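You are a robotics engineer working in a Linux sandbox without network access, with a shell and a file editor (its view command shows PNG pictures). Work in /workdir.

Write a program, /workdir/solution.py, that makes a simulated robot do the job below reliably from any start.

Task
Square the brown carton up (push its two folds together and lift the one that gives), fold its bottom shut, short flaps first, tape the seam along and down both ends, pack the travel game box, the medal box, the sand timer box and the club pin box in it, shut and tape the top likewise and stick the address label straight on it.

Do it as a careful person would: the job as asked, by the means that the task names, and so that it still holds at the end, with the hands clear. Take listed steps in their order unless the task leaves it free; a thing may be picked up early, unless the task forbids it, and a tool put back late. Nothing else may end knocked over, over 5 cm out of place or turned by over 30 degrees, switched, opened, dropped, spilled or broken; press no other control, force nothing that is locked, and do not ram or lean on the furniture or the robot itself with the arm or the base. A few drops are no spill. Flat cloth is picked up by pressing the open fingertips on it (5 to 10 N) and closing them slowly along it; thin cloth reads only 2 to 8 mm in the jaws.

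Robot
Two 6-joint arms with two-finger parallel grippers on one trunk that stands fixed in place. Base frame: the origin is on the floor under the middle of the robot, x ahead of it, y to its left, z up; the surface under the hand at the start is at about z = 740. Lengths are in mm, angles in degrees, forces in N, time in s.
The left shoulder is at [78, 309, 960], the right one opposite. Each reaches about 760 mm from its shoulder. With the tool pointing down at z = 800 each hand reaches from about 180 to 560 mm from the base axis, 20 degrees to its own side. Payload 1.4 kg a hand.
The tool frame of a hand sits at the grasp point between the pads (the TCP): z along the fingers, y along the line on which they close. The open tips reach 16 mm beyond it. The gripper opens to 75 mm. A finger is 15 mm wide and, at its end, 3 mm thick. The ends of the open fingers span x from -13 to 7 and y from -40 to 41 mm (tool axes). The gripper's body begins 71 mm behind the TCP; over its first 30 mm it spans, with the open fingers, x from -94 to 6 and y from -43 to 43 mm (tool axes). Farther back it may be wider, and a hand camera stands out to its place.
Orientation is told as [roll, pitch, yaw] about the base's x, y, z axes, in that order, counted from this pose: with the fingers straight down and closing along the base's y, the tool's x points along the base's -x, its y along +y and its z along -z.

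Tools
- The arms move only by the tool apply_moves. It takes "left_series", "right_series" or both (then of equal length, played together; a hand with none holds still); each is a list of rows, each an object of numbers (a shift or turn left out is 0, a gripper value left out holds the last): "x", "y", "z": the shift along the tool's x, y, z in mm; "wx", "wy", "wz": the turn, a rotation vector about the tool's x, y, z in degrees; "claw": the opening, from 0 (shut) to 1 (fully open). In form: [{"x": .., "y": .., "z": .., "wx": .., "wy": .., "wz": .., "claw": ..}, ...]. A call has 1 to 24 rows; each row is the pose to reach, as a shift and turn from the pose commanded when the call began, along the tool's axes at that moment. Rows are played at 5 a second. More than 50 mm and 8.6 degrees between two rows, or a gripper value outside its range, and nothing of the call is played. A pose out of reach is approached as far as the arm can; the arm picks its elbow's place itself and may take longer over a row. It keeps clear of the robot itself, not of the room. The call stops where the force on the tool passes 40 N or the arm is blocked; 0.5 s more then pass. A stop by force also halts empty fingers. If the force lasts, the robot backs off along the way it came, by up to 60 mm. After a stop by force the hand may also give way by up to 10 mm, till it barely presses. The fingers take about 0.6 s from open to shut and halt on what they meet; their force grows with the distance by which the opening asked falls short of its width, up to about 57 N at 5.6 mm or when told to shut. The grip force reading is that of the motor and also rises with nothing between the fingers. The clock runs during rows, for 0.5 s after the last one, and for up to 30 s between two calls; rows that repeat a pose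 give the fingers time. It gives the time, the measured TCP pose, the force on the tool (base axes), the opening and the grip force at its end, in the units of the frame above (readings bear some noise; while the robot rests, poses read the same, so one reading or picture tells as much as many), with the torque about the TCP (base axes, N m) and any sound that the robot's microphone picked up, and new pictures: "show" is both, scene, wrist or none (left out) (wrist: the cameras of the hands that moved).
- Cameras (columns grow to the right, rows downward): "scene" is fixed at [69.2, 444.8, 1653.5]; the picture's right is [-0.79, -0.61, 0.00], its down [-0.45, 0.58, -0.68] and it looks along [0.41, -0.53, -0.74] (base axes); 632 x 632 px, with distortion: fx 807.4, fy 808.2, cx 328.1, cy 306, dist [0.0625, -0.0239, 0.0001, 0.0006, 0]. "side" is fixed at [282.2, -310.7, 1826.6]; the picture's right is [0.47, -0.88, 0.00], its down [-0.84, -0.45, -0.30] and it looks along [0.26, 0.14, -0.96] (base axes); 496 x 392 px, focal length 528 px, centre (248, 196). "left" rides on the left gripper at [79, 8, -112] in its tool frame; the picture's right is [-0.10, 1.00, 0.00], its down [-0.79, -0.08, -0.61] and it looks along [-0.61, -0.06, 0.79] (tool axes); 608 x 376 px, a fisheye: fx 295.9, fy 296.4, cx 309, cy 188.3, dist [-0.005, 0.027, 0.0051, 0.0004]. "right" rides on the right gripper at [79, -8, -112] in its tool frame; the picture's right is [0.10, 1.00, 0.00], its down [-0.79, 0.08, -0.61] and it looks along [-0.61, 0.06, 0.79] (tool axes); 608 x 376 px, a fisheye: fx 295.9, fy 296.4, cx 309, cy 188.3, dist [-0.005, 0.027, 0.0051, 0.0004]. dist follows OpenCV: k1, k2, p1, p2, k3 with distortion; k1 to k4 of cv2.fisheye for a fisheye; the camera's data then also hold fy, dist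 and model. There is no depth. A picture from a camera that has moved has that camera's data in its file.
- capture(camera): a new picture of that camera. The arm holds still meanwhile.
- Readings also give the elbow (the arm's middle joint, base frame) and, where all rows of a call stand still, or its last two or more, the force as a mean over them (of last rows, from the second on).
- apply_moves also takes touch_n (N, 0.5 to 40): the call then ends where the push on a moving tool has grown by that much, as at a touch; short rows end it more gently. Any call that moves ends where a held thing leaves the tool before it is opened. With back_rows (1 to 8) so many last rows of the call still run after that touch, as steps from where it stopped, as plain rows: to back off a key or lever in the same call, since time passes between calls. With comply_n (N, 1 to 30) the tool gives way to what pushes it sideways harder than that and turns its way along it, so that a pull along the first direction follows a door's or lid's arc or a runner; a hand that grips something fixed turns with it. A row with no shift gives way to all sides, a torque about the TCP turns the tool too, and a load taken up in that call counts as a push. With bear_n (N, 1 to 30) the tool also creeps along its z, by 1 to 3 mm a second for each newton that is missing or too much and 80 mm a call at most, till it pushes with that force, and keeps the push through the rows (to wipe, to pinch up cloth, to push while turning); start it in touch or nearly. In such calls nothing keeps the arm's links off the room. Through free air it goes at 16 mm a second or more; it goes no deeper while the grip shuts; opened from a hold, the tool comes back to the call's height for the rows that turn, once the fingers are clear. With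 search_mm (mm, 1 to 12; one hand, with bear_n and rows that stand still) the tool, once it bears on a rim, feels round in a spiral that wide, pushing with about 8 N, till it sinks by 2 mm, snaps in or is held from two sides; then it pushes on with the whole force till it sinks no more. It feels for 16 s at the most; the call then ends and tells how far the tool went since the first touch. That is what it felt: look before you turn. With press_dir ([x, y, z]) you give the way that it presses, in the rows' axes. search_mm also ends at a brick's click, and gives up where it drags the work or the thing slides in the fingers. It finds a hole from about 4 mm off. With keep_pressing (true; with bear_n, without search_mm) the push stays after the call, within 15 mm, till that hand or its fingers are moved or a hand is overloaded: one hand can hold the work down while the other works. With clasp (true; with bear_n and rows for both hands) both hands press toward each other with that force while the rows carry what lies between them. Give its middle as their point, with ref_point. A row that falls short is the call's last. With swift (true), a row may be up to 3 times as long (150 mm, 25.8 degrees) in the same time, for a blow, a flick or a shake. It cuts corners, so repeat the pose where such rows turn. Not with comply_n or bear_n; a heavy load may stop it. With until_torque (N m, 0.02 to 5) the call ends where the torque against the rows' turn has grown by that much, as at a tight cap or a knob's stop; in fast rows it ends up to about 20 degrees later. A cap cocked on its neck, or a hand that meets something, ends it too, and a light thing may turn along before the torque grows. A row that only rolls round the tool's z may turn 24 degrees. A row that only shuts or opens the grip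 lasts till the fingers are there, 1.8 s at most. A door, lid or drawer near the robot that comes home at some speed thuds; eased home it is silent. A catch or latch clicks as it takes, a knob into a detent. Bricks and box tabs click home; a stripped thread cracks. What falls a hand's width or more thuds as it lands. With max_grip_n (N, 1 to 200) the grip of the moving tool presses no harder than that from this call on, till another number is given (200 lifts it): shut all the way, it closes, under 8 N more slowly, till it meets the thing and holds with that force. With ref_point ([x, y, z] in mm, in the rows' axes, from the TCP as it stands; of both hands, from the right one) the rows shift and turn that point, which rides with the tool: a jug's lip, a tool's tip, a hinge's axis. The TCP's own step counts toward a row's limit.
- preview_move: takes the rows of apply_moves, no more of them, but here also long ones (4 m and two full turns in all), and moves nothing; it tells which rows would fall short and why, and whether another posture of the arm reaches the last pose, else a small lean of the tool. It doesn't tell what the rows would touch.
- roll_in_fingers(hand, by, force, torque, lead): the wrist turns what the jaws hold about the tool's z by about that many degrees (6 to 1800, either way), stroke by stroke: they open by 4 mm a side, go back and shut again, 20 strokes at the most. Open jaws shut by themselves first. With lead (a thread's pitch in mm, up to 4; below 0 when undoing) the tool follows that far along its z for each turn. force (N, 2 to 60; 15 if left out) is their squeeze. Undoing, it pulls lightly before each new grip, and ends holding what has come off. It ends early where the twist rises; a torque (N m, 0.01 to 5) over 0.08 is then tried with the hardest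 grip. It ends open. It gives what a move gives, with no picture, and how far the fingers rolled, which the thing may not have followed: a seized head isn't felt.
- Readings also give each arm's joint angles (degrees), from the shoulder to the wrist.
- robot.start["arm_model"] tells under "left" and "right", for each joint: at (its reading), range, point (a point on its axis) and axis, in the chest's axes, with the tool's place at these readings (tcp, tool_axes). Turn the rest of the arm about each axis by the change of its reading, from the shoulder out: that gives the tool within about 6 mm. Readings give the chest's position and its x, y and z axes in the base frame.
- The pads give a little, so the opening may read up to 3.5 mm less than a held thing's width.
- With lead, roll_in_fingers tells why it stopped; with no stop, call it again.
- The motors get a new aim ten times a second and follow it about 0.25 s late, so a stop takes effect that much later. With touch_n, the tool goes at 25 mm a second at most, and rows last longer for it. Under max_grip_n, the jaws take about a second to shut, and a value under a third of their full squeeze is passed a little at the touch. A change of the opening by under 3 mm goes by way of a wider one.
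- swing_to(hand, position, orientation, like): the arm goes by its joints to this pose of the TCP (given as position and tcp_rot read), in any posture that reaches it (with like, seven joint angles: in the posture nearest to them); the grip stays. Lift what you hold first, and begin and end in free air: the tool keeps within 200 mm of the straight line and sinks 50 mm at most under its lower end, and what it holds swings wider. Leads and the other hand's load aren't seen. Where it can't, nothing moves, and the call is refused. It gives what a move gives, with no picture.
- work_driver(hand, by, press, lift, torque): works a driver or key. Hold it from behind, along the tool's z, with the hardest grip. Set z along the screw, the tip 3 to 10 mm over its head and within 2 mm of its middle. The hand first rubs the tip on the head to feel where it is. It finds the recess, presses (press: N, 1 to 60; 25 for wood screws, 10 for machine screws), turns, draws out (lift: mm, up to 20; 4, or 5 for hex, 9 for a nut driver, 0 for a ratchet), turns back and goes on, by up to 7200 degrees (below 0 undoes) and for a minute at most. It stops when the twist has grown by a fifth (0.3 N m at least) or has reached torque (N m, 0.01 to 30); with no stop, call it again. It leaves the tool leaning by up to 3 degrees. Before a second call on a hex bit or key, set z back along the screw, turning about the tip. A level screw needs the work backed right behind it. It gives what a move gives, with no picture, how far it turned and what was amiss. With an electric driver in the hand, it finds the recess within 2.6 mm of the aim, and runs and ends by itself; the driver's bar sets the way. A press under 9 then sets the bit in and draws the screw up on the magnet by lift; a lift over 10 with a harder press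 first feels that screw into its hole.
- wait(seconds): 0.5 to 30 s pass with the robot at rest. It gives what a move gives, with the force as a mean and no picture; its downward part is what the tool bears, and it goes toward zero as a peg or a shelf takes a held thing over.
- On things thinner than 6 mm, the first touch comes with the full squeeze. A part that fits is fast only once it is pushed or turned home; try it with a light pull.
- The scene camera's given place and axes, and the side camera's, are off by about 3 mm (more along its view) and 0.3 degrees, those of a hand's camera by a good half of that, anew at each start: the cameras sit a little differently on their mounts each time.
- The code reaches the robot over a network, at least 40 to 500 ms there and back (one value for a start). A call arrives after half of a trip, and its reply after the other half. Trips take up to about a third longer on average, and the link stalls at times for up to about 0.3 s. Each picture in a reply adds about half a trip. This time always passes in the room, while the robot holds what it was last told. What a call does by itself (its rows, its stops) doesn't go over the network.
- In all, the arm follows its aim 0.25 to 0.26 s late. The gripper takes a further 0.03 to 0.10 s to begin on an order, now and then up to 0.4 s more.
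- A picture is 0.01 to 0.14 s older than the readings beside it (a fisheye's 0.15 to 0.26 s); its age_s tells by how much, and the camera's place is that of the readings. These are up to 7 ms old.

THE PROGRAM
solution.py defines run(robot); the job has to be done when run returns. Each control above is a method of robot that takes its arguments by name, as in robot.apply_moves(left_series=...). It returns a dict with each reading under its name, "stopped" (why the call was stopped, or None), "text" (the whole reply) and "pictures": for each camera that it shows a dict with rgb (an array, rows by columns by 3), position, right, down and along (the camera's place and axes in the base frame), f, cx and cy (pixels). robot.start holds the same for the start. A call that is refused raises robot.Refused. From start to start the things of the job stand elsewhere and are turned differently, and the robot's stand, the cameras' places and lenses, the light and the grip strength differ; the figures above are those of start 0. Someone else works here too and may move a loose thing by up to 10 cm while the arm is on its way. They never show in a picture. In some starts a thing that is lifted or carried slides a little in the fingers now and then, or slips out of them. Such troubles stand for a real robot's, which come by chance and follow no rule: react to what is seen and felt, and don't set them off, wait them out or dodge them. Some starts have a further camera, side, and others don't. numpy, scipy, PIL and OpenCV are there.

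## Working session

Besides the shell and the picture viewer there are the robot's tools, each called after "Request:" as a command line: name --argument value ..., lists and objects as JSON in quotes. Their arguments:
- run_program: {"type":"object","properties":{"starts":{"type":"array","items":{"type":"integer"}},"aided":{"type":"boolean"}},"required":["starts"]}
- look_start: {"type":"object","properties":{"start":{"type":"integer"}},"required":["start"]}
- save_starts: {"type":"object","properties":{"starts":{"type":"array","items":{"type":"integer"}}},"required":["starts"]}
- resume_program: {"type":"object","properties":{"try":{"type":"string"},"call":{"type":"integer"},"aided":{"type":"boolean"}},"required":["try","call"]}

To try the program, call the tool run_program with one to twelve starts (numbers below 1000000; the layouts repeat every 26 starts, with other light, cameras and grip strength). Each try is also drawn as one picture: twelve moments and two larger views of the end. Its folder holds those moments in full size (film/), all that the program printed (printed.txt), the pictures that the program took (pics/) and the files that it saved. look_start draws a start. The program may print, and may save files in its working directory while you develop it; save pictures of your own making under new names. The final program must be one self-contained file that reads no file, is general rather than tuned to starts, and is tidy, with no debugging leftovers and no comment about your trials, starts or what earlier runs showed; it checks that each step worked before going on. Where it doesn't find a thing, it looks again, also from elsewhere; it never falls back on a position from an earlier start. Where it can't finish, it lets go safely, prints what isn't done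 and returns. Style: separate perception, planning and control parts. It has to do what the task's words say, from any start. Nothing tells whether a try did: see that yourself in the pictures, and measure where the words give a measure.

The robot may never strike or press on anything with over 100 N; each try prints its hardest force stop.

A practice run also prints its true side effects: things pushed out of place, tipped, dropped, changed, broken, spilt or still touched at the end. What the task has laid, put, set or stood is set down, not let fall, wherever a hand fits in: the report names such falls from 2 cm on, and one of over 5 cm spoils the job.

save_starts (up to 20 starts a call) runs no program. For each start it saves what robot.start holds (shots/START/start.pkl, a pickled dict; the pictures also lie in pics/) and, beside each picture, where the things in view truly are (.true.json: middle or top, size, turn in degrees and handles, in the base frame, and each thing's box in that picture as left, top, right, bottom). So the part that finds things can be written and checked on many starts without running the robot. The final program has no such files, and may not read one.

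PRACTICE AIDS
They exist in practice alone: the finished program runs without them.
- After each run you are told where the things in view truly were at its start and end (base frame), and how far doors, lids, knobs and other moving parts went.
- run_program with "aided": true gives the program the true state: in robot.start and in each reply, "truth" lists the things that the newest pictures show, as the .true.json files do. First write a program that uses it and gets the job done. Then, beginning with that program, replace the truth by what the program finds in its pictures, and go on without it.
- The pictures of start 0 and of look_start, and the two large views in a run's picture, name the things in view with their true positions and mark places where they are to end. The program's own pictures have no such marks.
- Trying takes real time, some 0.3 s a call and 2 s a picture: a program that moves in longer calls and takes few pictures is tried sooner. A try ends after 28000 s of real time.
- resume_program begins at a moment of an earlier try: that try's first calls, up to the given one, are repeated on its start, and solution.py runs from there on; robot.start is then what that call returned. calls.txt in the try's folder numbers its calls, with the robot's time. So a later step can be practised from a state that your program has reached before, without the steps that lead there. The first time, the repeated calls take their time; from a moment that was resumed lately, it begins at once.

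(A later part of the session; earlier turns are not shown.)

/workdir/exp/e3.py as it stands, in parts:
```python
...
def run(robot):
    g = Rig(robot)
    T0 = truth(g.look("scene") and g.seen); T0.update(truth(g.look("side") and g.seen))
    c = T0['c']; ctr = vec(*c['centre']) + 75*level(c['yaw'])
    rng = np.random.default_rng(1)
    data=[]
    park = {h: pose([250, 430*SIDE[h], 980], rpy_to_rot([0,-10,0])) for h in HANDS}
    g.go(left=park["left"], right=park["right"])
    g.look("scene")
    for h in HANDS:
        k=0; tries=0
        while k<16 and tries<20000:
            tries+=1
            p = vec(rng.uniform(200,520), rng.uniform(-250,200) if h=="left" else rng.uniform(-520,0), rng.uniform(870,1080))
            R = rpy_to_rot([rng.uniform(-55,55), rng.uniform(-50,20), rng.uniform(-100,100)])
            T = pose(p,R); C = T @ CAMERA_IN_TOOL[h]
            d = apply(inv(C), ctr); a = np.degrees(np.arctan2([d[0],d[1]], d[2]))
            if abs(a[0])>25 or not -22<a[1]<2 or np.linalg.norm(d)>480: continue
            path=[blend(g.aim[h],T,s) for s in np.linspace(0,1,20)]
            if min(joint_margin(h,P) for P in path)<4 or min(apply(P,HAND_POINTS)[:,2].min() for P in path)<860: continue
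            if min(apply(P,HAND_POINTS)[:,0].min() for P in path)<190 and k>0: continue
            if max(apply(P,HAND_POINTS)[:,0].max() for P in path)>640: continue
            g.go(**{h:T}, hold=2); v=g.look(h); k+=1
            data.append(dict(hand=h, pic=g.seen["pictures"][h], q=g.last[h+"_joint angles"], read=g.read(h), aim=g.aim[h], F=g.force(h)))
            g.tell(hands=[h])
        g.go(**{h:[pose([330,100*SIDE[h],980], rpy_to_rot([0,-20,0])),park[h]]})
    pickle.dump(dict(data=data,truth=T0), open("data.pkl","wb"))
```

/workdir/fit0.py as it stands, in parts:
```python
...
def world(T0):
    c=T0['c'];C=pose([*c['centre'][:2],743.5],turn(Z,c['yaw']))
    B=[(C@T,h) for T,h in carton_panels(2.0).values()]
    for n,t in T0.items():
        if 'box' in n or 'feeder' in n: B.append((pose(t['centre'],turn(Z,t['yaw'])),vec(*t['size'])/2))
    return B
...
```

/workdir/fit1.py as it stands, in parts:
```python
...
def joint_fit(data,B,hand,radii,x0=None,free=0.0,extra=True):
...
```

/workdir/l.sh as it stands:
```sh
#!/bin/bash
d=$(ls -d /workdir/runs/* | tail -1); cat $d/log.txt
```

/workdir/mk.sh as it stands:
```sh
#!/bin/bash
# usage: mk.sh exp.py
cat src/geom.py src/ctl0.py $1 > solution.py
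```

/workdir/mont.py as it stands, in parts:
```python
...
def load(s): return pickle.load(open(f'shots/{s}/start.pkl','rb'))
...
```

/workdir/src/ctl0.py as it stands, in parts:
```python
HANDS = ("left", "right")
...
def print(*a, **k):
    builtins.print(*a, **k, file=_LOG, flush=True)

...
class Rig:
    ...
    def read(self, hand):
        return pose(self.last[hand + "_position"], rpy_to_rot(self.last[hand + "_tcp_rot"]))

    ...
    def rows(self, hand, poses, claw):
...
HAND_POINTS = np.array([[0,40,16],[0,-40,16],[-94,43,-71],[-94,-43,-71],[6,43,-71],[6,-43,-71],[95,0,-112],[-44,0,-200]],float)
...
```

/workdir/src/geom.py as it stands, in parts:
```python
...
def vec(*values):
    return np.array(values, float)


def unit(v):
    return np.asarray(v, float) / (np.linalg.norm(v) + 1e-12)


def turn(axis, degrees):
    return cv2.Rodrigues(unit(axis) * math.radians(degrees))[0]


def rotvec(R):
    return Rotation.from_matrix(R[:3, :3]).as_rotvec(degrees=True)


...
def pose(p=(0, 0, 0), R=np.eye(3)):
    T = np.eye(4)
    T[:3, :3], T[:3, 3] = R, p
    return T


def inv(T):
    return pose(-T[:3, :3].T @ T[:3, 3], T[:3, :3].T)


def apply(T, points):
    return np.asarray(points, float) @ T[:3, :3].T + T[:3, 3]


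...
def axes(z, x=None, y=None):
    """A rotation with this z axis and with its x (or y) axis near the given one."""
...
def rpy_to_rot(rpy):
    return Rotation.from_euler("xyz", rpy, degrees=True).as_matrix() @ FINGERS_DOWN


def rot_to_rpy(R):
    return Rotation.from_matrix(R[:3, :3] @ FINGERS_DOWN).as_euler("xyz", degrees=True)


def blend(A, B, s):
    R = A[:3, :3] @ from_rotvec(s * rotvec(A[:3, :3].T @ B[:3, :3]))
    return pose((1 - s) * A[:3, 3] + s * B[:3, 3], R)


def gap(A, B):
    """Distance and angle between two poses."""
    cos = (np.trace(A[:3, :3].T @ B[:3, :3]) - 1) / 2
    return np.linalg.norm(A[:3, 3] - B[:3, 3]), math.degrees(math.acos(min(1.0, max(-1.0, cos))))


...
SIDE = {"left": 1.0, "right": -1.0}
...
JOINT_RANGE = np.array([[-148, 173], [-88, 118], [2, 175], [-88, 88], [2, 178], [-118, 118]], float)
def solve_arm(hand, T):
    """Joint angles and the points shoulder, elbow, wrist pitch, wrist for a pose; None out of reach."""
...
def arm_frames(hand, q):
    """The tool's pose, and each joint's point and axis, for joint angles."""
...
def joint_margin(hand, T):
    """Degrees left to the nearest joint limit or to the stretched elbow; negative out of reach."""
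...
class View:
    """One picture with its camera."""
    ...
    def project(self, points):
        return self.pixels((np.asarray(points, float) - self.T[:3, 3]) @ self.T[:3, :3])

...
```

View /workdir/view/a.jpg

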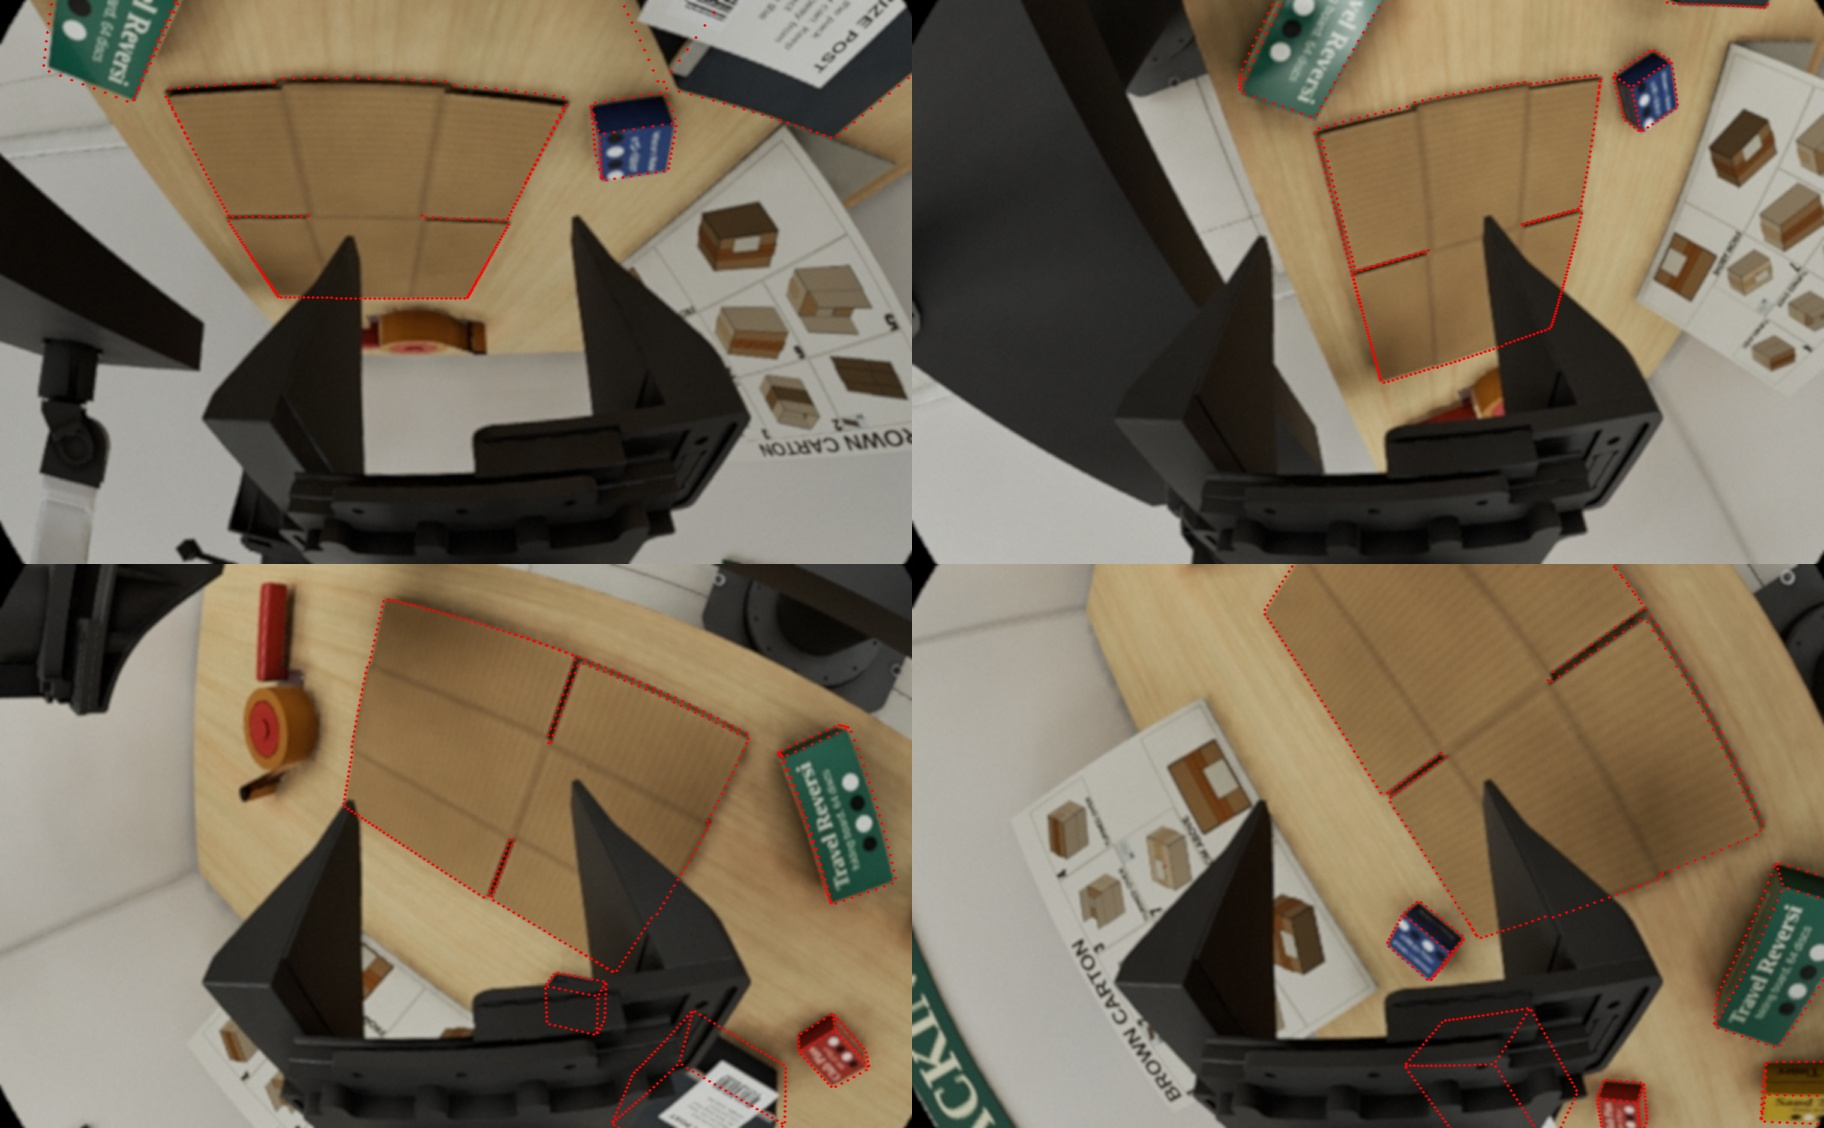

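```bash
cd /workdir; python3 - <<'EOF'
s=open('exp/e3.py').read()
s=s.replace('for h in HANDS:\n        k=0','for h in ["right"]:\n        k=0').replace("if min(apply(P,HAND_POINTS)[:,0].min() for P in path)<190 and k>0: continue","if apply(T,HAND_POINTS)[:,0].min()<200: continue")
s=s.replace('''    pickle.dump''','''    for z in (780,850,900,950,1000,1100,1200):
      for y in (0,-150,-300,-450,-600):
        A=g.aim["right"]
        tgt=[pose([330,y,z],rpy_to_rot([0,-10,0]))]+[pose([x,y,z],rpy_to_rot([0,-10,0])) for x in range(300,80,-10)]
        r=robot.preview_move(right_series=g.rows("right",tgt,None))
        print(z,y,[round(joint_margin("right",T)) for T in tgt[::4]],r["text"][:330].replace("\\n"," "))
    pickle.dump''')
open('exp/e3.py','w').write(s)
EOF
./mk.sh exp/e3.py
```

```text
(no output)
```

Request:
run_program --starts '[19]' --aided true

```text
start 19: the program ran to its end; ended at 79 s after 72 calls; force stops 0; side effects: none; picture: runs/009_start19/film.png
truly, at the start (base frame, mm): brown carton middle [385.0, -185.0, 742.0], turned -90.0 degrees; travel game box middle [277.0, 9.0, 757.0], turned -129.0 degrees; brown carton inside top [340.0, -185.0, 818.0], turned -90.0 degrees; medal box middle [562.0, -93.0, 753.0], turned -63.0 degrees; sand timer box middle [274.0, 145.0, 757.0], turned 165.0 degrees; club pin box middle [452.0, 147.0, 752.0], turned -104.0 degrees; address label middle [526.0, 70.0, 815.0], turned -90.0 degrees; brown carton left bottom flap middle [300.0, -150.0, 748.0], turned to 0.0 degrees (shut 90.0, open 0.0); brown carton front bottom flap middle [296.0, -185.0, 742.0], turned to 0.0 degrees (shut 90.0, open 0.0); brown carton left wall middle [385.0, -150.0, 748.0], turned to 2.0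 degrees (shut 90.0, open 0.0); label feeder middle [561.0, 70.0, 777.0], turned -90.0 degrees; brown carton left top flap middle [470.0, -150.0, 748.0], turned to 0.0 degrees (shut 90.0, open 0.0); brown carton back bottom flap middle [296.0, -335.0, 751.0], turned to 0.0 degrees (shut 90.0, open 0.0); brown carton front top flap middle [474.0, -185.0, 742.0], turned to 0.0 degrees (shut 90.0, open 0.0); brown carton back wall middle [385.0, -335.0, 751.0], turned to 178.0 degrees (shut 90.0, open 0.0); brown carton right bottom flap middle [300.0, -370.0, 744.0], turned to -0.0 degrees (shut 90.0, open 0.0)
truly, at the end (base frame, mm): brown carton middle [385.0, -185.0, 742.0], turned -90.0 degrees; travel game box middle [277.0, 9.0, 757.0], turned -129.0 degrees; brown carton inside top [340.0, -185.0, 818.0], turned -90.0 degrees; medal box middle [562.0, -93.0, 753.0], turned -63.0 degrees; sand timer box middle [274.0, 145.0, 757.0], turned 165.0 degrees; club pin box middle [452.0, 147.0, 752.0], turned -104.0 degrees; address label middle [526.0, 70.0, 815.0], turned -90.0 degrees; brown carton right bottom flap middle [300.0, -370.0, 744.0], turned to -0.0 degrees (shut 90.0, open 0.0); brown carton back bottom flap middle [296.0, -335.0, 751.0], turned to 0.0 degrees (shut 90.0, open 0.0); brown carton right wall middle [385.0, -370.0, 744.0], turned to 2.0 degrees (shut 90.0, open 0.0); brown carton back wall middle [385.0, -335.0, 751.0], turned to 178.0 degrees (shut 90.0, open 0.0); red tape gun middle [414.0, -586.0, 769.0], turned 10.0 degrees; brown carton right top flap middle [470.0, -370.0, 744.0], turned to -0.0 degrees (shut 90.0, open 0.0); brown carton back top flap middle [474.0, -335.0, 751.0], turned to 0.0 degrees (shut 90.0, open 0.0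); brown carton front bottom flap middle [296.0, -185.0, 742.0], turned to 0.0 degrees (shut 90.0, open 0.0); brown carton left bottom flap middle [300.0, -150.0, 748.0], turned to 0.0 degrees (shut 90.0, open 0.0)
truly, parts that move: brown carton left bottom flap turns from 90 (shut) to 0 (open) degrees: 0 at the start, 0 to 0 on the way, 0 at the end; brown carton front bottom flap turns from 90 (shut) to 0 (open) degrees: 0 at the start, 0 to 0 on the way, 0 at the end; brown carton left wall turns from 90 (shut) to 0 (open) degrees: 2 at the start, 2 to 2 on the way, 2 at the end; brown carton left top flap turns from 90 (shut) to 0 (open) degrees: 0 at the start, 0 to 0 on the way, 0 at the end; brown carton back bottom flap turns from 90 (shut) to 0 (open) degrees: 0 at the start, 0 to 0 on the way, 0 at the end; brown carton front top flap turns from 90 (shut) to 0 (open) degrees: 0 at the start, 0 to 0 on the way, 0 at the end; brown carton back wall turns from 90 (shut) to 0 (open) degrees: 178 at the start, 178 to 178 on the way, 178 at the end; brown carton right bottom flap turns from 90 (shut) to 0 (open) degrees: -0 at the start, -0 to -0 on the way, -0 at the end
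```

```bash
cd /workdir; ./l.sh | tail -35 | cut -c1-260; cat > t3.py <<'EOF'
from fit1 import *
D=pickle.load(open(sorted(glob.glob('runs/*'))[-1]+'/data.pkl','rb'));B=world(D['truth'])
data=D['data'];print(len(data))
x,V=joint_fit(data,B,'right',(40,30,30,24,20,16,12,10,6,4,3,3),extra=False)
x,V=joint_fit(data,B,'right',(10,6,4,3,3),x)
x,V=joint_fit(data,B,'right',(6,4,4,3,3,3),x,free=.2)
print(x[24:].reshape(-1,6).std(0))
EOF
python3 t3.py
```

```text
780 0 [51, 55, 57, 54, 47, 40] right hand would fall short: row 14, 15, 16, 17, 18, 19, 20, 21, 22, 23 (row 14: the arm would meet the robot's body; short by 4.0 mm and 0.0 degrees; no clear posture reaches the last pose from here)
780 -150 [52, 39, 31, 25, 19, 16] right hand would fall short: row 14, 15, 16, 17, 18, 19, 20, 21, 22, 23 (row 14: the arm would meet the robot's body; short by 4.0 mm and 0.0 degrees; no clear posture reaches the last pose from here)
780 -300 [42, 27, 18, 10, 3, -3] right hand would fall short: row 10, 11, 12, 13, 14, 15, 16, 17, 18, 19, 20, 21, 22, 23 (row 10: the arm would meet the robot's body; short by 6.0 mm and 0.0 degrees; no clear posture reaches the last pose from here)
780 -450 [52, 39, 31, 25, 19, 16] right hand would fall short: row 14, 15, 16, 17, 18, 19, 20, 21, 22, 23 (row 14: the arm would meet the robot's body; short by 4.0 mm and 0.0 degrees; no clear posture reaches the last pose from here)
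780 -600 [51, 55, 57, 54, 47, 40] every row is in reach
850 0 [38, 42, 43, 43, 43, 40] right hand would fall short: row 16, 17, 18, 19, 20, 21, 22, 23 (row 16: the arm would meet the robot's body; short by 12.0 mm and 0.0 degrees; no clear posture reaches the last pose from here)
850 -150 [49, 45, 39, 33, 28, 25] right hand would fall short: row 16, 17, 18, 19, 20, 21, 22, 23 (row 16: the arm would meet the robot's body; short by 12.0 mm and 0.0 degrees; no clear posture reaches the last pose from here)
850 -300 [48, 35, 27, 21, 15, 12] right hand would fall short: row 8, 9, 10, 11, 12, 13, 14, 15, 16, 17, 18, 19, 20, 21, 22, 23 (row 8: the arm would meet the robot's body; short by 10.0 mm and 0.0 degrees; no clear posture reaches the last pose from here)
850 -450 [49, 45, 39, 33, 28, 25] right hand would fall short: row 16, 17, 18, 19, 20, 21, 22, 23 (row 16: the arm would meet the robot's body; short by 12.0 mm and 0.0 degrees; no clear posture reaches the last pose from here)
850 -600 [38, 42, 43, 43, 43, 40] every row is in reach
900 0 [28, 31, 32, 32, 32, 31] right hand would fall short: row 22, 23 (row 22: the arm would meet the robot's body; short by 6.0 mm and 0.0 degrees; no clear posture reaches the last pose from here; it does with the tool turned by [-10.0, 11.0, -2.0] degrees 
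900 -150 [38, 38, 37, 35, 32, 29] every row is in reach
900 -300 [40, 39, 36, 31, 24, 14] right hand would fall short: row 9, 10, 11, 12, 13, 14, 15, 16, 17, 18, 19, 20, 21, 22, 23 (row 9: the arm would meet the robot's body; short by 6.0 mm and 0.0 degrees; no clear posture reaches the last pose from here)
900 -450 [38, 38, 37, 35, 32, 29] every row is in reach
900 -600 [28, 31, 32, 32, 32, 31] every row is in reach
950 0 [17, 20, 21, 21, 21, 20] right hand would fall short: row 22, 23 (row 22: the arm would meet the robot's body; short by 6.0 mm and 0.0 degrees; no clear posture reaches the last pose from here; it does with the tool turned by [-10.0, 11.0, -2.0] degrees 
950 -150 [27, 27, 25, 23, 20, 16] every row is in reach
950 -300 [29, 27, 24, 19, 13, 5] right hand would fall short: row 15, 16, 17, 18, 19, 20, 21, 22, 23 (row 15: the arm would meet the robot's body; short by 10.0 mm and 0.0 degrees; no clear posture reaches the last pose from here)
950 -450 [27, 27, 25, 23, 20, 16] every row is in reach
950 -600 [17, 20, 21, 21, 21, 20] every row is in reach
1000 0 [5, 9, 10, 10, 9, 9] right hand would fall short: row 22, 23 (row 22: the arm would meet the robot's body; short by 6.0 mm and 0.0 degrees; no clear posture reaches the last pose from here; it does with the tool turned by [0.0, 15.0, 0.0] degrees about 
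1000 -150 [15, 15, 14, 12, 9, 5] every row is in reach
1000 -300 [17, 16, 13, 9, 3, -4] right hand would fall short: row 20, 21, 22, 23 (row 20: joint 4 at its end (1 is at the shoulder); short by 11.0 mm and 0.0 degrees; no clear posture reaches the last pose from here)
1000 -450 [15, 15, 14, 12, 9, 5] every row is in reach
1000 -600 [5, 9, 10, 10, 9, 9] every row is in reach
1100 0 [-90, -90, -20, -18, -17, -17] right hand would fall short: row 1, 2, 3, 4, 5, 6, 7, 8, 9, 10, 11, 12, 13, 14, 15, 16, 17, 18, 19, 20, 21, 22, 23 (row 1: joint 4 at its end (1 is at the shoulder); short by 137.0 mm and 0.0 degrees; no clear posture reac
1100 -150 [-11, -9, -9, -11, -13, -16] right hand would fall short: row 1, 2, 3, 4, 5, 6, 7, 8, 9, 10, 11, 12, 13, 14, 15, 16, 17, 18, 19, 20, 21, 22, 23 (row 1: joint 4 at its end (1 is at the shoulder); short by 74.0 mm and 0.0 degrees; no clear posture reac
1100 -300 [-7, -7, -9, -12, -16, -21] right hand would fall short: row 1, 2, 3, 4, 5, 6, 7, 8, 9, 10, 11, 12, 13, 14, 15, 16, 17, 18, 19, 20, 21, 22, 23 (row 1: joint 4 at its end (1 is at the shoulder); short by 44.0 mm and 0.0 degrees; no clear posture reach
1100 -450 [-11, -9, -9, -11, -13, -16] right hand would fall short: row 1, 2, 3, 4, 5, 6, 7, 8, 9, 10, 11, 12, 13, 14, 15, 16, 17, 18, 19, 20, 21, 22, 23 (row 1: joint 4 at its end (1 is at the shoulder); short by 42.0 mm and 0.0 degrees; no clear posture reac
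1100 -600 [-90, -90, -20, -18, -17, -17] right hand would fall short: row 1, 2, 3, 4, 5, 6, 7, 8, 9, 10, 11, 12, 13, 14, 15, 16, 17, 18, 19, 20, 21, 22, 23 (row 1: joint 4 at its end (1 is at the shoulder); short by 90.0 mm and 0.0 degrees; no clear posture re
1200 0 [-90, -90, -90, -90, -90, -90] right hand would fall short: row 1, 2, 3, 4, 5, 6, 7, 8, 9, 10, 11, 12, 13, 14, 15, 16, 17, 18, 19, 20, 21, 22, 23 (row 1: joint 4 at its end (1 is at the shoulder); short by 282.0 mm and 0.0 degrees; no clear posture reac
1200 -150 [-90, -90, -90, -90, -45, -46] right hand would fall short: row 1, 2, 3, 4, 5, 6, 7, 8, 9, 10, 11, 12, 13, 14, 15, 16, 17, 18, 19, 20, 21, 22, 23 (row 1: joint 4 at its end (1 is at the shoulder); short by 213.0 mm and 0.0 degrees; no clear posture r
1200 -300 [-90, -90, -40, -39, -41, -44] right hand would fall short: row 1, 2, 3, 4, 5, 6, 7, 8, 9, 10, 11, 12, 13, 14, 15, 16, 17, 18, 19, 20, 21, 22, 23 (row 1: joint 4 at its end (1 is at the shoulder); short by 158.0 mm and 0.0 degrees; no clear posture r
1200 -450 [-90, -90, -90, -90, -45, -46] right hand would fall short: row 1, 2, 3, 4, 5, 6, 7, 8, 9, 10, 11, 12, 13, 14, 15, 16, 17, 18, 19, 20, 21, 22, 23 (row 1: joint 4 at its end (1 is at the shoulder); short by 142.0 mm and 0.0 degrees; no clear posture r
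1200 -600 [-90, -90, -90, -90, -90, -90] right hand would fall short: row 1, 2, 3, 4, 5, 6, 7, 8, 9, 10, 11, 12, 13, 14, 15, 16, 17, 18, 19, 20, 21, 22, 23 (row 1: joint 4 at its end (1 is at the shoulder); short by 182.0 mm and 0.0 degrees; no clear posture r
16
inl 0.5463780183180683 off [ 0.44 -0.37  0.92 -0.46  0.45 -4.23] comp [ 0. -0.  0.  0. -0.  0.] lash [ 0. -0.  0.  0. -0.  0.] cam [1.31 1.25 3.42 0.01 0.17 0.08]
  sd [0.04 0.14 0.17 0.12 0.04 0.16 0.   0.   0.   0.   0.   0.   0.   0.   0.   0.   0.   0.   0.53 0.5  0.33 0.07 0.1  0.12]
inl 0.6247720112750788 off [ 0.49  0.7  -1.49  1.1   0.61 -4.15] comp [ 0.   -0.07  0.13  0.17  0.51  0.11] lash [ 0.    0.   -0.    0.    0.    0.04] cam [ 1.11 -1.06  4.    0.07  0.18  0.1 ]
  sd [0.05 0.2  0.32 0.17 0.04 0.16 0.01 0.01 0.08 0.11 0.29 1.99 0.01 0.01 0.01 0.01 0.06 0.17 0.53 0.55 0.48 0.07 0.1  0.12]
inl 0.7282282282282282 off [ 0.46  0.6  -1.06  0.55  0.53 -4.24] comp [ 0.   -0.06  0.15  0.09  0.62  0.08] lash [ 0.    0.   -0.    0.   -0.13  0.18] cam [ 1.14 -0.71  3.35 -0.01  0.16  0.08]
  sd [0.1  0.37 0.85 0.24 0.1  0.18 0.01 0.05 0.18 0.21 0.77 1.99 0.01 0.01 0.01 0.01 0.16 0.24 0.64 0.69 0.66 0.09 0.11 0.13]
[0.1  0.03 0.05 0.05 0.11 0.04]
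```

```bash
cd /workdir
cat > t3.py <<'EOF'
from fit1 import *
for run,f,h in (('runs/009_start19','data','right'),('runs/008_start19','ba','left')):
    D=pickle.load(open(f'{run}/{f}.pkl','rb'));B=world(D['truth'])
    data=[d for d in D['data'] if d['hand']==h]
    x,V=joint_fit(data,B,h,(40,30,30,24,20,16,12,10,6,4,3,3),extra=False)
    x,V=joint_fit(data,B,h,(6,4,4,3,3,3),x,free=.15,extra=False)
EOF
python3 t3.py
```

```text
inl 0.5463780183180683 off [ 0.44 -0.37  0.92 -0.46  0.45 -4.23] comp [ 0. -0.  0.  0. -0.  0.] lash [ 0. -0.  0.  0. -0.  0.] cam [1.31 1.25 3.42 0.01 0.17 0.08]
  sd [0.04 0.14 0.17 0.12 0.04 0.16 0.   0.   0.   0.   0.   0.   0.   0.   0.   0.   0.   0.   0.53 0.5  0.33 0.07 0.1  0.12]
inl 0.7026666666666667 off [ 0.44  0.12 -0.07  0.35  0.53 -4.3 ] comp [ 0. -0.  0.  0. -0.  0.] lash [ 0.  0. -0.  0. -0.  0.] cam [1.13 0.22 3.12 0.01 0.17 0.08]
  sd [0.08 0.18 0.24 0.2  0.08 0.18 0.   0.   0.   0.   0.   0.   0.   0.   0.   0.   0.   0.   0.61 0.61 0.55 0.08 0.11 0.13]
inl 0.46710204081632656 off [-0.46 -0.32  1.61  1.02  0.95 -3.68] comp [ 0. -0.  0.  0. -0.  0.] lash [ 0. -0.  0. -0. -0.  0.] cam [ 2.37 -0.41  2.77  0.12  0.07  0.  ]
  sd [0.05 0.13 0.18 0.13 0.06 0.16 0.   0.   0.   0.   0.   0.   0.   0.   0.   0.   0.   0.   0.57 0.56 0.43 0.07 0.11 0.13]
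inl 0.6092985318107668 off [-0.53  1.08 -0.66  2.42  0.95 -3.65] comp [ 0. -0.  0.  0. -0.  0.] lash [ 0.  0. -0.  0. -0.  0.] cam [0.97 0.14 1.27 0.13 0.03 0.01]
  sd [0.09 0.23 0.33 0.23 0.12 0.17 0.   0.   0.   0.   0.   0.   0.   0.   0.   0.   0.   0.   0.68 0.7  0.8  0.09 0.12 0.13]
```

```bash
cd /workdir; cat > src/ctl0.py <<'EOF'

import builtins, pickle, os
_LOG = open("log.txt", "a")
def print(*a, **k):
    builtins.print(*a, **k, file=_LOG, flush=True)
HANDS = ("left", "right")
np.set_printoptions(precision=1, suppress=True, linewidth=170)
ERR19 = {"right": vec(0.44,0.12,-0.07,0.35,0.53,-4.3), "left": vec(-0.53,1.08,-0.66,2.42,0.95,-3.65)}

class Rig:
    def __init__(self, robot, err=ERR19, state=None):
        self.robot = robot
        self.err = err
        self.last = robot.start
        self.n = 0
        self.states = {}
        if state:
            run, n = state
            import glob
            S = pickle.load(open(glob.glob(f"/workdir/runs/{run:03d}_*")[0] + "/states.pkl", "rb"))
            self.states = {k: v for k, v in S.items() if k <= n}
            self.cmd, self.aim, self.last = (dict(d) for d in S[max(self.states)])
            self.n = n
        else:
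            self.cmd = {h: self.nominal(h) for h in HANDS}
            self.aim = {h: self.read(h) for h in HANDS}

    def keep(self):
        self.n += 1
        self.states[self.n] = (dict(self.cmd), dict(self.aim), {k: v for k, v in self.last.items() if k != "pictures"})
        pickle.dump(self.states, open("states.pkl", "wb"))

    def nominal(self, hand):
        return pose(self.last[hand + "_position"], rpy_to_rot(self.last[hand + "_tcp_rot"]))

    def read(self, hand):
        return arm_frames(hand, np.delete(self.last[hand + "_joint angles"], 2) + self.err[hand])[0]

    def command(self, hand, T):
        s = solve_arm(hand, T)
        if s is None: raise RuntimeError(f"out of reach {hand} {T[:3,3]} {rot_to_rpy(T)}")
        q = s[0] - self.err[hand]
        if np.any(q < JOINT_RANGE[:,0]+.5) or np.any(q > JOINT_RANGE[:,1]-.5): raise RuntimeError(f"limit {hand} {T[:3,3]} {rot_to_rpy(T)} {q}")
        return arm_frames(hand, q)[0]

    def force(self, hand):
        return vec(*self.last[hand + "_wrist_force"])

    def rows(self, hand, poses, claw):
        B = inv(self.cmd[hand])
        out = []
        for i, T in enumerate(poses):
            D = B @ T
            row = dict(zip(("x", "y", "z", "wx", "wy", "wz"), map(float, [*D[:3, 3], *rotvec(D)])))
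            if claw is not None:
                row["claw"] = float(claw)
            out.append(row)
        return out

    def play(self, paths, claw=None, **options):
        claw = claw or {}
        n = max(len(p) for p in paths.values())
        paths = {h: list(p) + [p[-1]] * (n - len(p)) for h, p in paths.items()}
        cmds = {h: [self.command(h, T) for T in p] for h, p in paths.items()}
        for i in range(0, n, 24):
            args = {h + "_series": self.rows(h, c[i:i + 24], claw.get(h)) for h, c in cmds.items()}
            self.last = self.robot.apply_moves(**args, **options)
            extra = [l for l in self.last["text"].split("\n") if not l.startswith(("time", "left_", "right_", "chest", "left joints", "right joints"))]
            if extra: print("  TEXT", extra)
            for h in paths:
                self.aim[h], self.cmd[h] = paths[h][:i + 24][-1], cmds[h][:i + 24][-1]
            bad = self.last["stopped"] or "out of reach" in self.last["text"]
            if bad:
                print("STOP", self.last["stopped"])
                for h in paths:
                    self.aim[h], self.cmd[h] = self.read(h), self.nominal(h)
            self.keep()
            if bad: return False
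        return True

    def go(self, left=None, right=None, step=40, spin=7.5, claw=None, hold=0, **options):
        goals = {h: (g if isinstance(g, list) else [g]) for h, g in (("left", left), ("right", right)) if g is not None}
        paths = {h: [] for h in goals}
        at = {h: self.aim[h] for h in goals}
        for k in range(max(len(g) for g in goals.values())):
            to = {h: g[min(k, len(g) - 1)] for h, g in goals.items()}
            n = max(max(1, math.ceil(gap(at[h], to[h])[0] / step), math.ceil(gap(at[h], to[h])[1] / spin)) for h in goals)
            for h in goals:
                paths[h] += [blend(at[h], to[h], (i + 1) / n) for i in range(n)]
            at = to
        for h in paths:
            paths[h] += [paths[h][-1]] * hold
        return self.play(paths, claw, **options)

    def joints(self, left=None, right=None, claw=None, hold=0):
        paths = {}
        for h, T in (("left", left), ("right", right)):
            if T is None: continue
            a, b = solve_arm(h, self.aim[h])[0], solve_arm(h, T)[0]
            for n in range(1, 200):
                p = [arm_frames(h, a + (b - a) * i / n)[0] for i in range(n + 1)]
                if all(gap(A, B)[0] < 42 and gap(A, B)[1] < 7.8 for A, B in zip(p, p[1:])): break
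            paths[h] = p[1:] + [p[-1]] * hold
        return self.play(paths, claw)

    def grip(self, hand, claw, **options):
        return self.play({hand: [self.aim[hand]] * 4}, {hand: claw}, **options)

    def wait(self, s):
        self.last = self.robot.wait(seconds=s); self.keep()

    def look(self, camera, keys=None):
        r = self.robot.capture(camera=camera)
        self.keep()
        self.seen = r
        v = View(r["pictures"][camera], camera)
        if camera in HANDS: v.T = self.read(camera) @ inv(self.nominal(camera)) @ v.T
        pickle.dump((v.T, {h: self.read(h) for h in HANDS}, r["pictures"][camera], r.get("truth")), open(f"v{self.n:03d}_{camera}.pkl", "wb"))
        if keys: show_truth(r, keys, self.n)
        return v

    def tell(self, tag="", hands=HANDS):
        for h in hands:
            T, A = self.read(h), self.aim[h]
            print(f"[{self.n}] {tag} {h[0]} tip", apply(T, TIP), "err", apply(T, TIP) - apply(A, TIP), rotvec(T[:3,:3] @ A[:3,:3].T), "F", self.force(h),
                  "w", self.last[h + "_width"])

CAMERA_IN_TOOL = {h: pose([79, 8 * s, -112], axes([-0.6087, -0.061 * s, 0.791], x=[-0.098 * s, 0.995, 0])) for h, s in SIDE.items()}
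HAND_POINTS = np.array([[0,40,16],[0,-40,16],[-94,43,-71],[-94,-43,-71],[6,43,-71],[6,-43,-71],[95,0,-112],[-44,0,-200]],float)
def viewpoint(hand, eye, target, floor=810, prefer=None):
    best=None
    for off in ([0,-10],[0,-18],[15,-15],[-15,-15],[30,-20],[-30,-20]):
      for a in range(0,360,10):
        R = axes(vec(*target)-vec(*eye), x=[0.01,1,0]) @ turn(Z,a) @ turn(Y,off[0]) @ turn(X,off[1])
        T = pose(eye,R) @ inv(CAMERA_IN_TOOL[hand])
        m = joint_margin(hand,T)
        low = apply(T,HAND_POINTS)[:,2].min()
        s = min(m,15)-max(0,floor-low)*2-np.hypot(*off)*0.1
        if prefer is not None: s-=gap(T,prefer)[1]*0.02
        if best is None or s>best[0]: best=(s,T)
    return best

def truth(r):
    return {t['name'].replace('brown carton','c').strip():t for t in (r.get('truth') or [])}
def show_truth(r, keys=None, n=""):
    T=truth(r); out=[]
    for k,t in sorted(T.items()):
        if keys and k!='c' and not any(j in k for j in keys): continue
        if 'now' in t: out.append(f"{k[2:].replace(' flap','')}={t['now']:.0f}")
        elif 'inside' not in k: out.append(f"{k}@{[int(v) for v in t['centre']]} yaw {t['yaw']:.0f} tilt {t['tilt']} z{[int(v) for v in t['foot_top_z']]}")
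    print(f'  [{n}] T:', '; '.join(out))

TIP = vec(0, 0, 16)
def tip_pose(p, z, x=None, y=None, point=TIP):
    R = axes(z, x=x, y=y)
    return pose(vec(*p) - R @ point, R)
EOF
cat > exp/e4.py <<'EOF'
def run(robot):
    g = Rig(robot)
    eye=vec(400,60,960); tgt=vec(400,-200,960)
    s,L = viewpoint("left",eye,tgt+[0,0,-10],prefer=g.aim["left"]); print(s,L)
    R0=lambda yaw,p: pose(vec(400,-200,900)-rpy_to_rot([0,p,yaw])@[-44,0,0], rpy_to_rot([0,p,yaw]))
    g.joints(right=R0(0,0)); g.joints(left=L,hold=2)
    for claw in (1,0):
      for yaw in (0,-80,60,120):
        g.joints(right=R0(yaw,0),claw={"right":claw},hold=3); g.look("left")
EOF
./mk.sh exp/e4.py
```

```text
(no output)
```

Request:
run_program --starts '[19]'

```text
start 19: the program ran to its end; ended at 38 s after 18 calls; force stops 0; side effects: none; picture: runs/010_start19/film.png
truly, at the start (base frame, mm): brown carton middle [385.0, -185.0, 742.0], turned -90.0 degrees; travel game box middle [277.0, 9.0, 757.0], turned -129.0 degrees; brown carton inside top [340.0, -185.0, 818.0], turned -90.0 degrees; medal box middle [562.0, -93.0, 753.0], turned -63.0 degrees; sand timer box middle [274.0, 145.0, 757.0], turned 165.0 degrees; club pin box middle [452.0, 147.0, 752.0], turned -104.0 degrees; address label middle [526.0, 70.0, 815.0], turned -90.0 degrees; brown carton left bottom flap middle [300.0, -150.0, 748.0], turned to 0.0 degrees (shut 90.0, open 0.0); brown carton front bottom flap middle [296.0, -185.0, 742.0], turned to 0.0 degrees (shut 90.0, open 0.0); brown carton left wall middle [385.0, -150.0, 748.0], turned to 2.0 degrees (shut 90.0, open 0.0); label feeder middle [561.0, 70.0, 777.0], turned -90.0 degrees; brown carton left top flap middle [470.0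, -150.0, 748.0], turned to 0.0 degrees (shut 90.0, open 0.0); brown carton back bottom flap middle [296.0, -335.0, 751.0], turned to 0.0 degrees (shut 90.0, open 0.0); brown carton front top flap middle [474.0, -185.0, 742.0], turned to 0.0 degrees (shut 90.0, open 0.0); brown carton back wall middle [385.0, -335.0, 751.0], turned to 178.0 degrees (shut 90.0, open 0.0); brown carton right bottom flap middle [300.0, -370.0, 744.0], turned to -0.0 degrees (shut 90.0, open 0.0)
truly, at the end (base frame, mm): brown carton middle [385.0, -185.0, 742.0], turned -90.0 degrees; travel game box middle [277.0, 9.0, 757.0], turned -129.0 degrees; brown carton inside top [340.0, -185.0, 818.0], turned -90.0 degrees; medal box middle [562.0, -93.0, 753.0], turned -63.0 degrees; sand timer box middle [274.0, 145.0, 757.0], turned 165.0 degrees; club pin box middle [452.0, 147.0, 752.0], turned -104.0 degrees; address label middle [526.0, 70.0, 815.0], turned -90.0 degrees; brown carton front top flap middle [474.0, -185.0, 742.0], turned to 0.0 degrees (shut 90.0, open 0.0); brown carton left wall middle [385.0, -150.0, 748.0], turned to 2.0 degrees (shut 90.0, open 0.0); brown carton left top flap middle [470.0, -150.0, 748.0], turned to 0.0 degrees (shut 90.0, open 0.0); brown carton back wall middle [385.0, -335.0, 751.0], turned to 178.0 degrees (shut 90.0, open 0.0); brown carton back top flap middle [474.0, -335.0, 751.0], turned to 0.0 degrees (shut 90.0, open 0.0); brown carton right wall middle [385.0, -370.0, 744.0], turned to 2.0 degrees (shut 90.0, open 0.0); brown carton right top flap middle [470.0, -370.0, 744.0], turned to -0.0 degrees (shut 90.0, open 0.0); brown carton front bottom flap middle [296.0, -185.0, 742.0], turned to 0.0 degrees (shut 90.0, open 0.0);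 brown carton left bottom flap middle [300.0, -150.0, 748.0], turned to 0.0 degrees (shut 90.0, open 0.0)
truly, parts that move: brown carton left bottom flap turns from 90 (shut) to 0 (open) degrees: 0 at the start, 0 to 0 on the way, 0 at the end; brown carton front bottom flap turns from 90 (shut) to 0 (open) degrees: 0 at the start, 0 to 0 on the way, 0 at the end; brown carton left wall turns from 90 (shut) to 0 (open) degrees: 2 at the start, 2 to 2 on the way, 2 at the end; brown carton left top flap turns from 90 (shut) to 0 (open) degrees: 0 at the start, 0 to 0 on the way, 0 at the end; brown carton back bottom flap turns from 90 (shut) to 0 (open) degrees: 0 at the start, 0 to 0 on the way, 0 at the end; brown carton front top flap turns from 90 (shut) to 0 (open) degrees: 0 at the start, 0 to 0 on the way, 0 at the end; brown carton back wall turns from 90 (shut) to 0 (open) degrees: 178 at the start, 178 to 178 on the way, 178 at the end; brown carton right bottom flap turns from 90 (shut) to 0 (open) degrees: -0 at the start, -0 to -0 on the way, -0 at the end
```

```bash
cd /workdir; ./l.sh; cat > t4.py <<'EOF'
from fit0 import *
run=sorted(glob.glob('runs/*'))[-1]
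ims=[]
for f in sorted(glob.glob(run+'/v*left.pkl')):
    T,H,pic,_=pickle.load(open(f,'rb'));v=View(pic);v.T=T;R=H['right']
    e=apply(inv(R),v.position);side=abs(e[1])>abs(e[0]+44)
    a=np.arange(-130,130,.55);z=np.arange(-260,40,.55)
    P=np.stack(np.broadcast_arrays(a[None,:] if side else 0*a[None,:],0*a[None,:] if side else a[None,:],z[:,None]),-1)
    uv=v.project(apply(R,P)).astype(np.float32);im=cv2.remap(v.rgb,uv[...,0],uv[...,1],cv2.INTER_CUBIC)[:,:,::-1]
    im=(255*(im/255.)**.55).astype(np.uint8).copy()
    for k in range(-100,101,50): cv2.line(im,(int((k+130)/.55),0),(int((k+130)/.55),1000),(0,0,255) if k==0 else (255,150,0),1)
    for k in range(-250,1,50): cv2.line(im,(0,int((k+260)/.55)),(1000,int((k+260)/.55)),(0,0,255) if k==0 else (255,150,0),1)
    cv2.putText(im,('x ' if side else 'y ')+str(e.round(0)),(5,15),0,.5,(0,255,0));ims.append(im)
cv2.imwrite('view/a.jpg',np.vstack([np.hstack(ims[:4]),np.hstack(ims[4:])]))
EOF
python3 t4.py
```

```text
12.292930973236029 [[ -0.8   0.5  -0.4 414.9]
 [  0.5   0.1  -0.9 -76.4]
 [ -0.4  -0.9  -0.3 965.2]
 [  0.    0.    0.    1. ]]
```

View /workdir/view/a.jpg

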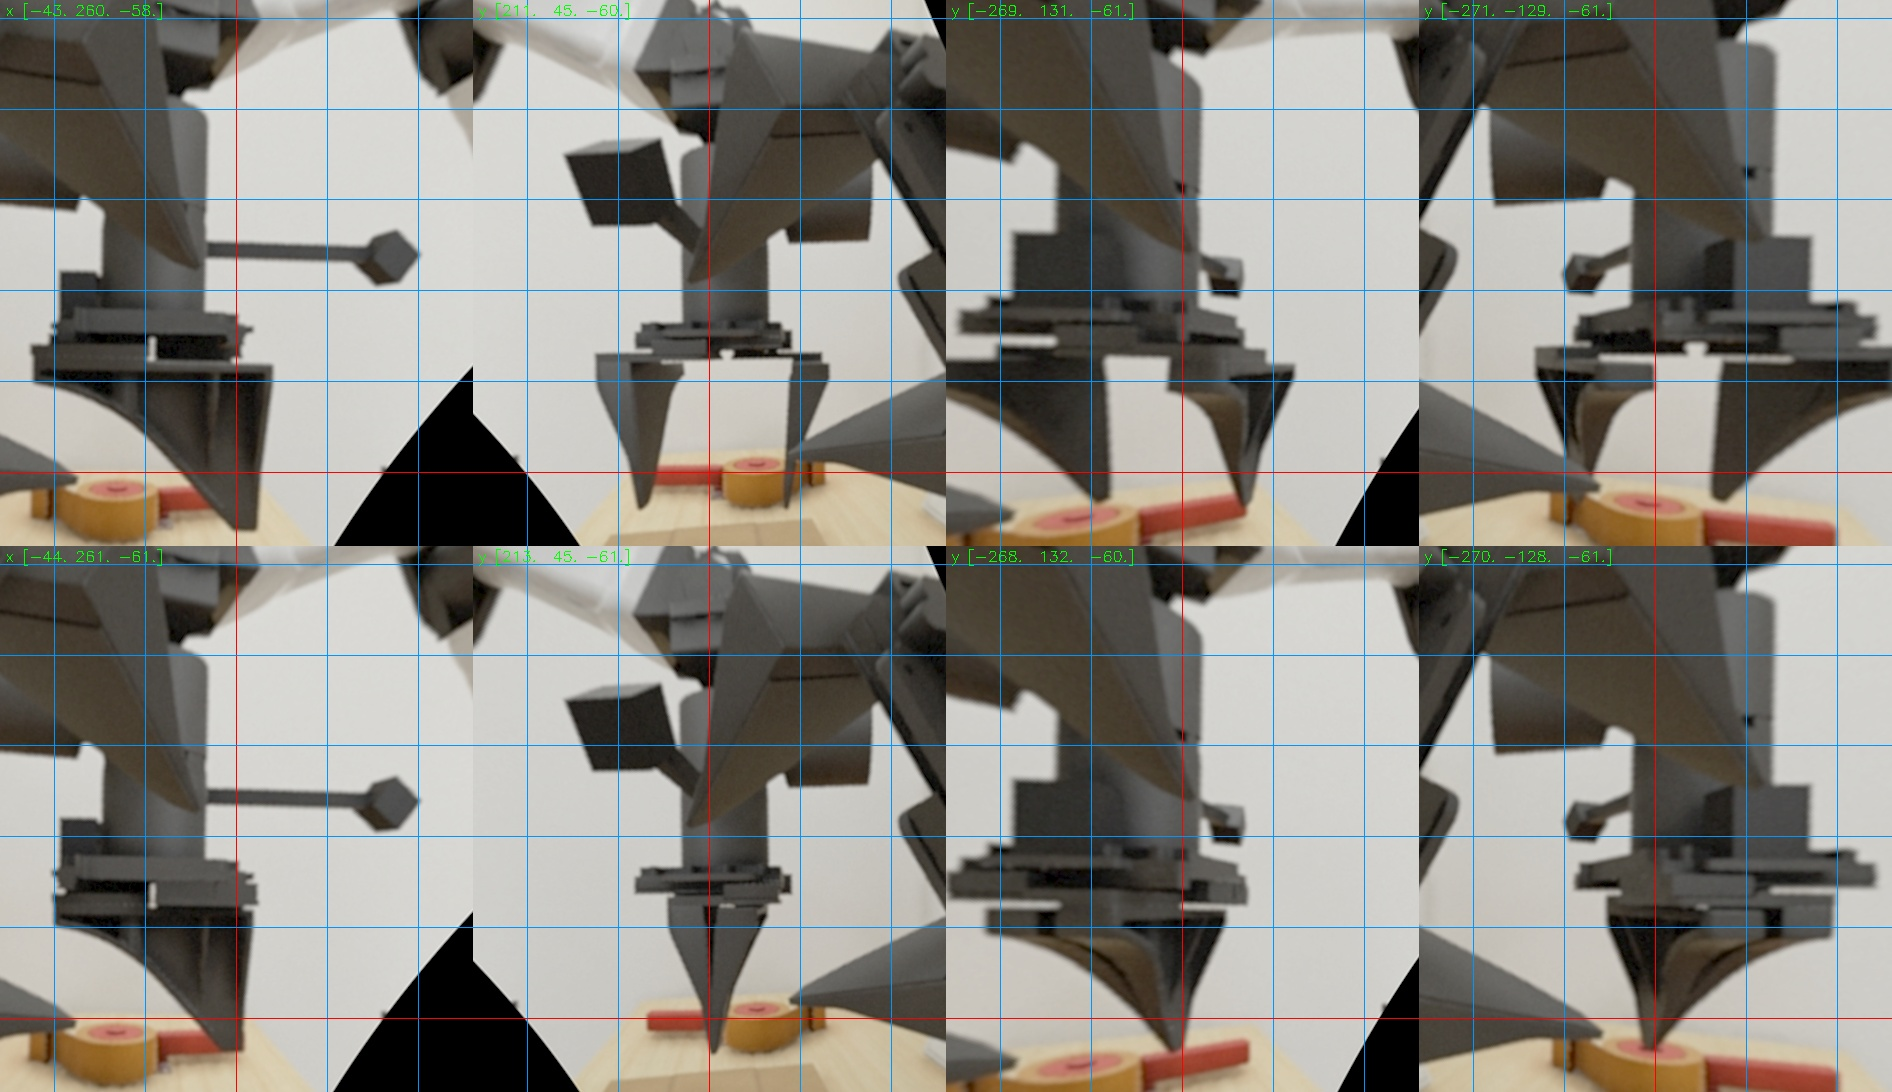

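```bash
cd /workdir
cat > exp/e2.py <<'EOF'
def run(robot):
    g = Rig(robot)
    cx, yl, yp = 380, -75, -295
    zl = unit([0.15,-0.6,-0.8]); zr = unit([0.05,0.5,-0.86])
    L = lambda y,z: tip_pose([cx,y,z], zl, x=[-1,0,0])
    R = lambda y,z,z_=zr: tip_pose([cx,y,z], z_, x=[-1,0,0])
    g.go(left=[L(-62,900),L(-62,770)], right=[R(-380,860),R(-460,800),R(-460,770)], claw={"left":0,"right":0}); g.tell("above")
    g.go(left=L(-62,742), right=R(-460,742), hold=2,step=10); g.tell()
    g.go(left=L(-72,741), right=R(-450,741), step=5); g.tell("in")
    g.go(left=L(-72,733), right=R(-430,742), step=5); g.tell("in2");g.look("side",["wall"])
    a0=0
    z2=unit([0.15,0.7,-0.7])
    for a in (10,25,50,90):
        arc=[R(yp-5-133*math.cos(math.radians(t)), 742+133*math.sin(math.radians(t)), zr+(z2-zr)*min(1,t/30)) for t in np.linspace(a0,a,6)[1:]]
        g.go(right=arc, step=10); a0=a; g.tell(f"a{a}"); g.look("side",["wall"])
    g.go(right=R(-420,870,z2), step=10); g.look("side",["wall"])
    g.wait(10); g.look("side",["wall"])
EOF
./mk.sh exp/e2.py
```

```text
(no output)
```

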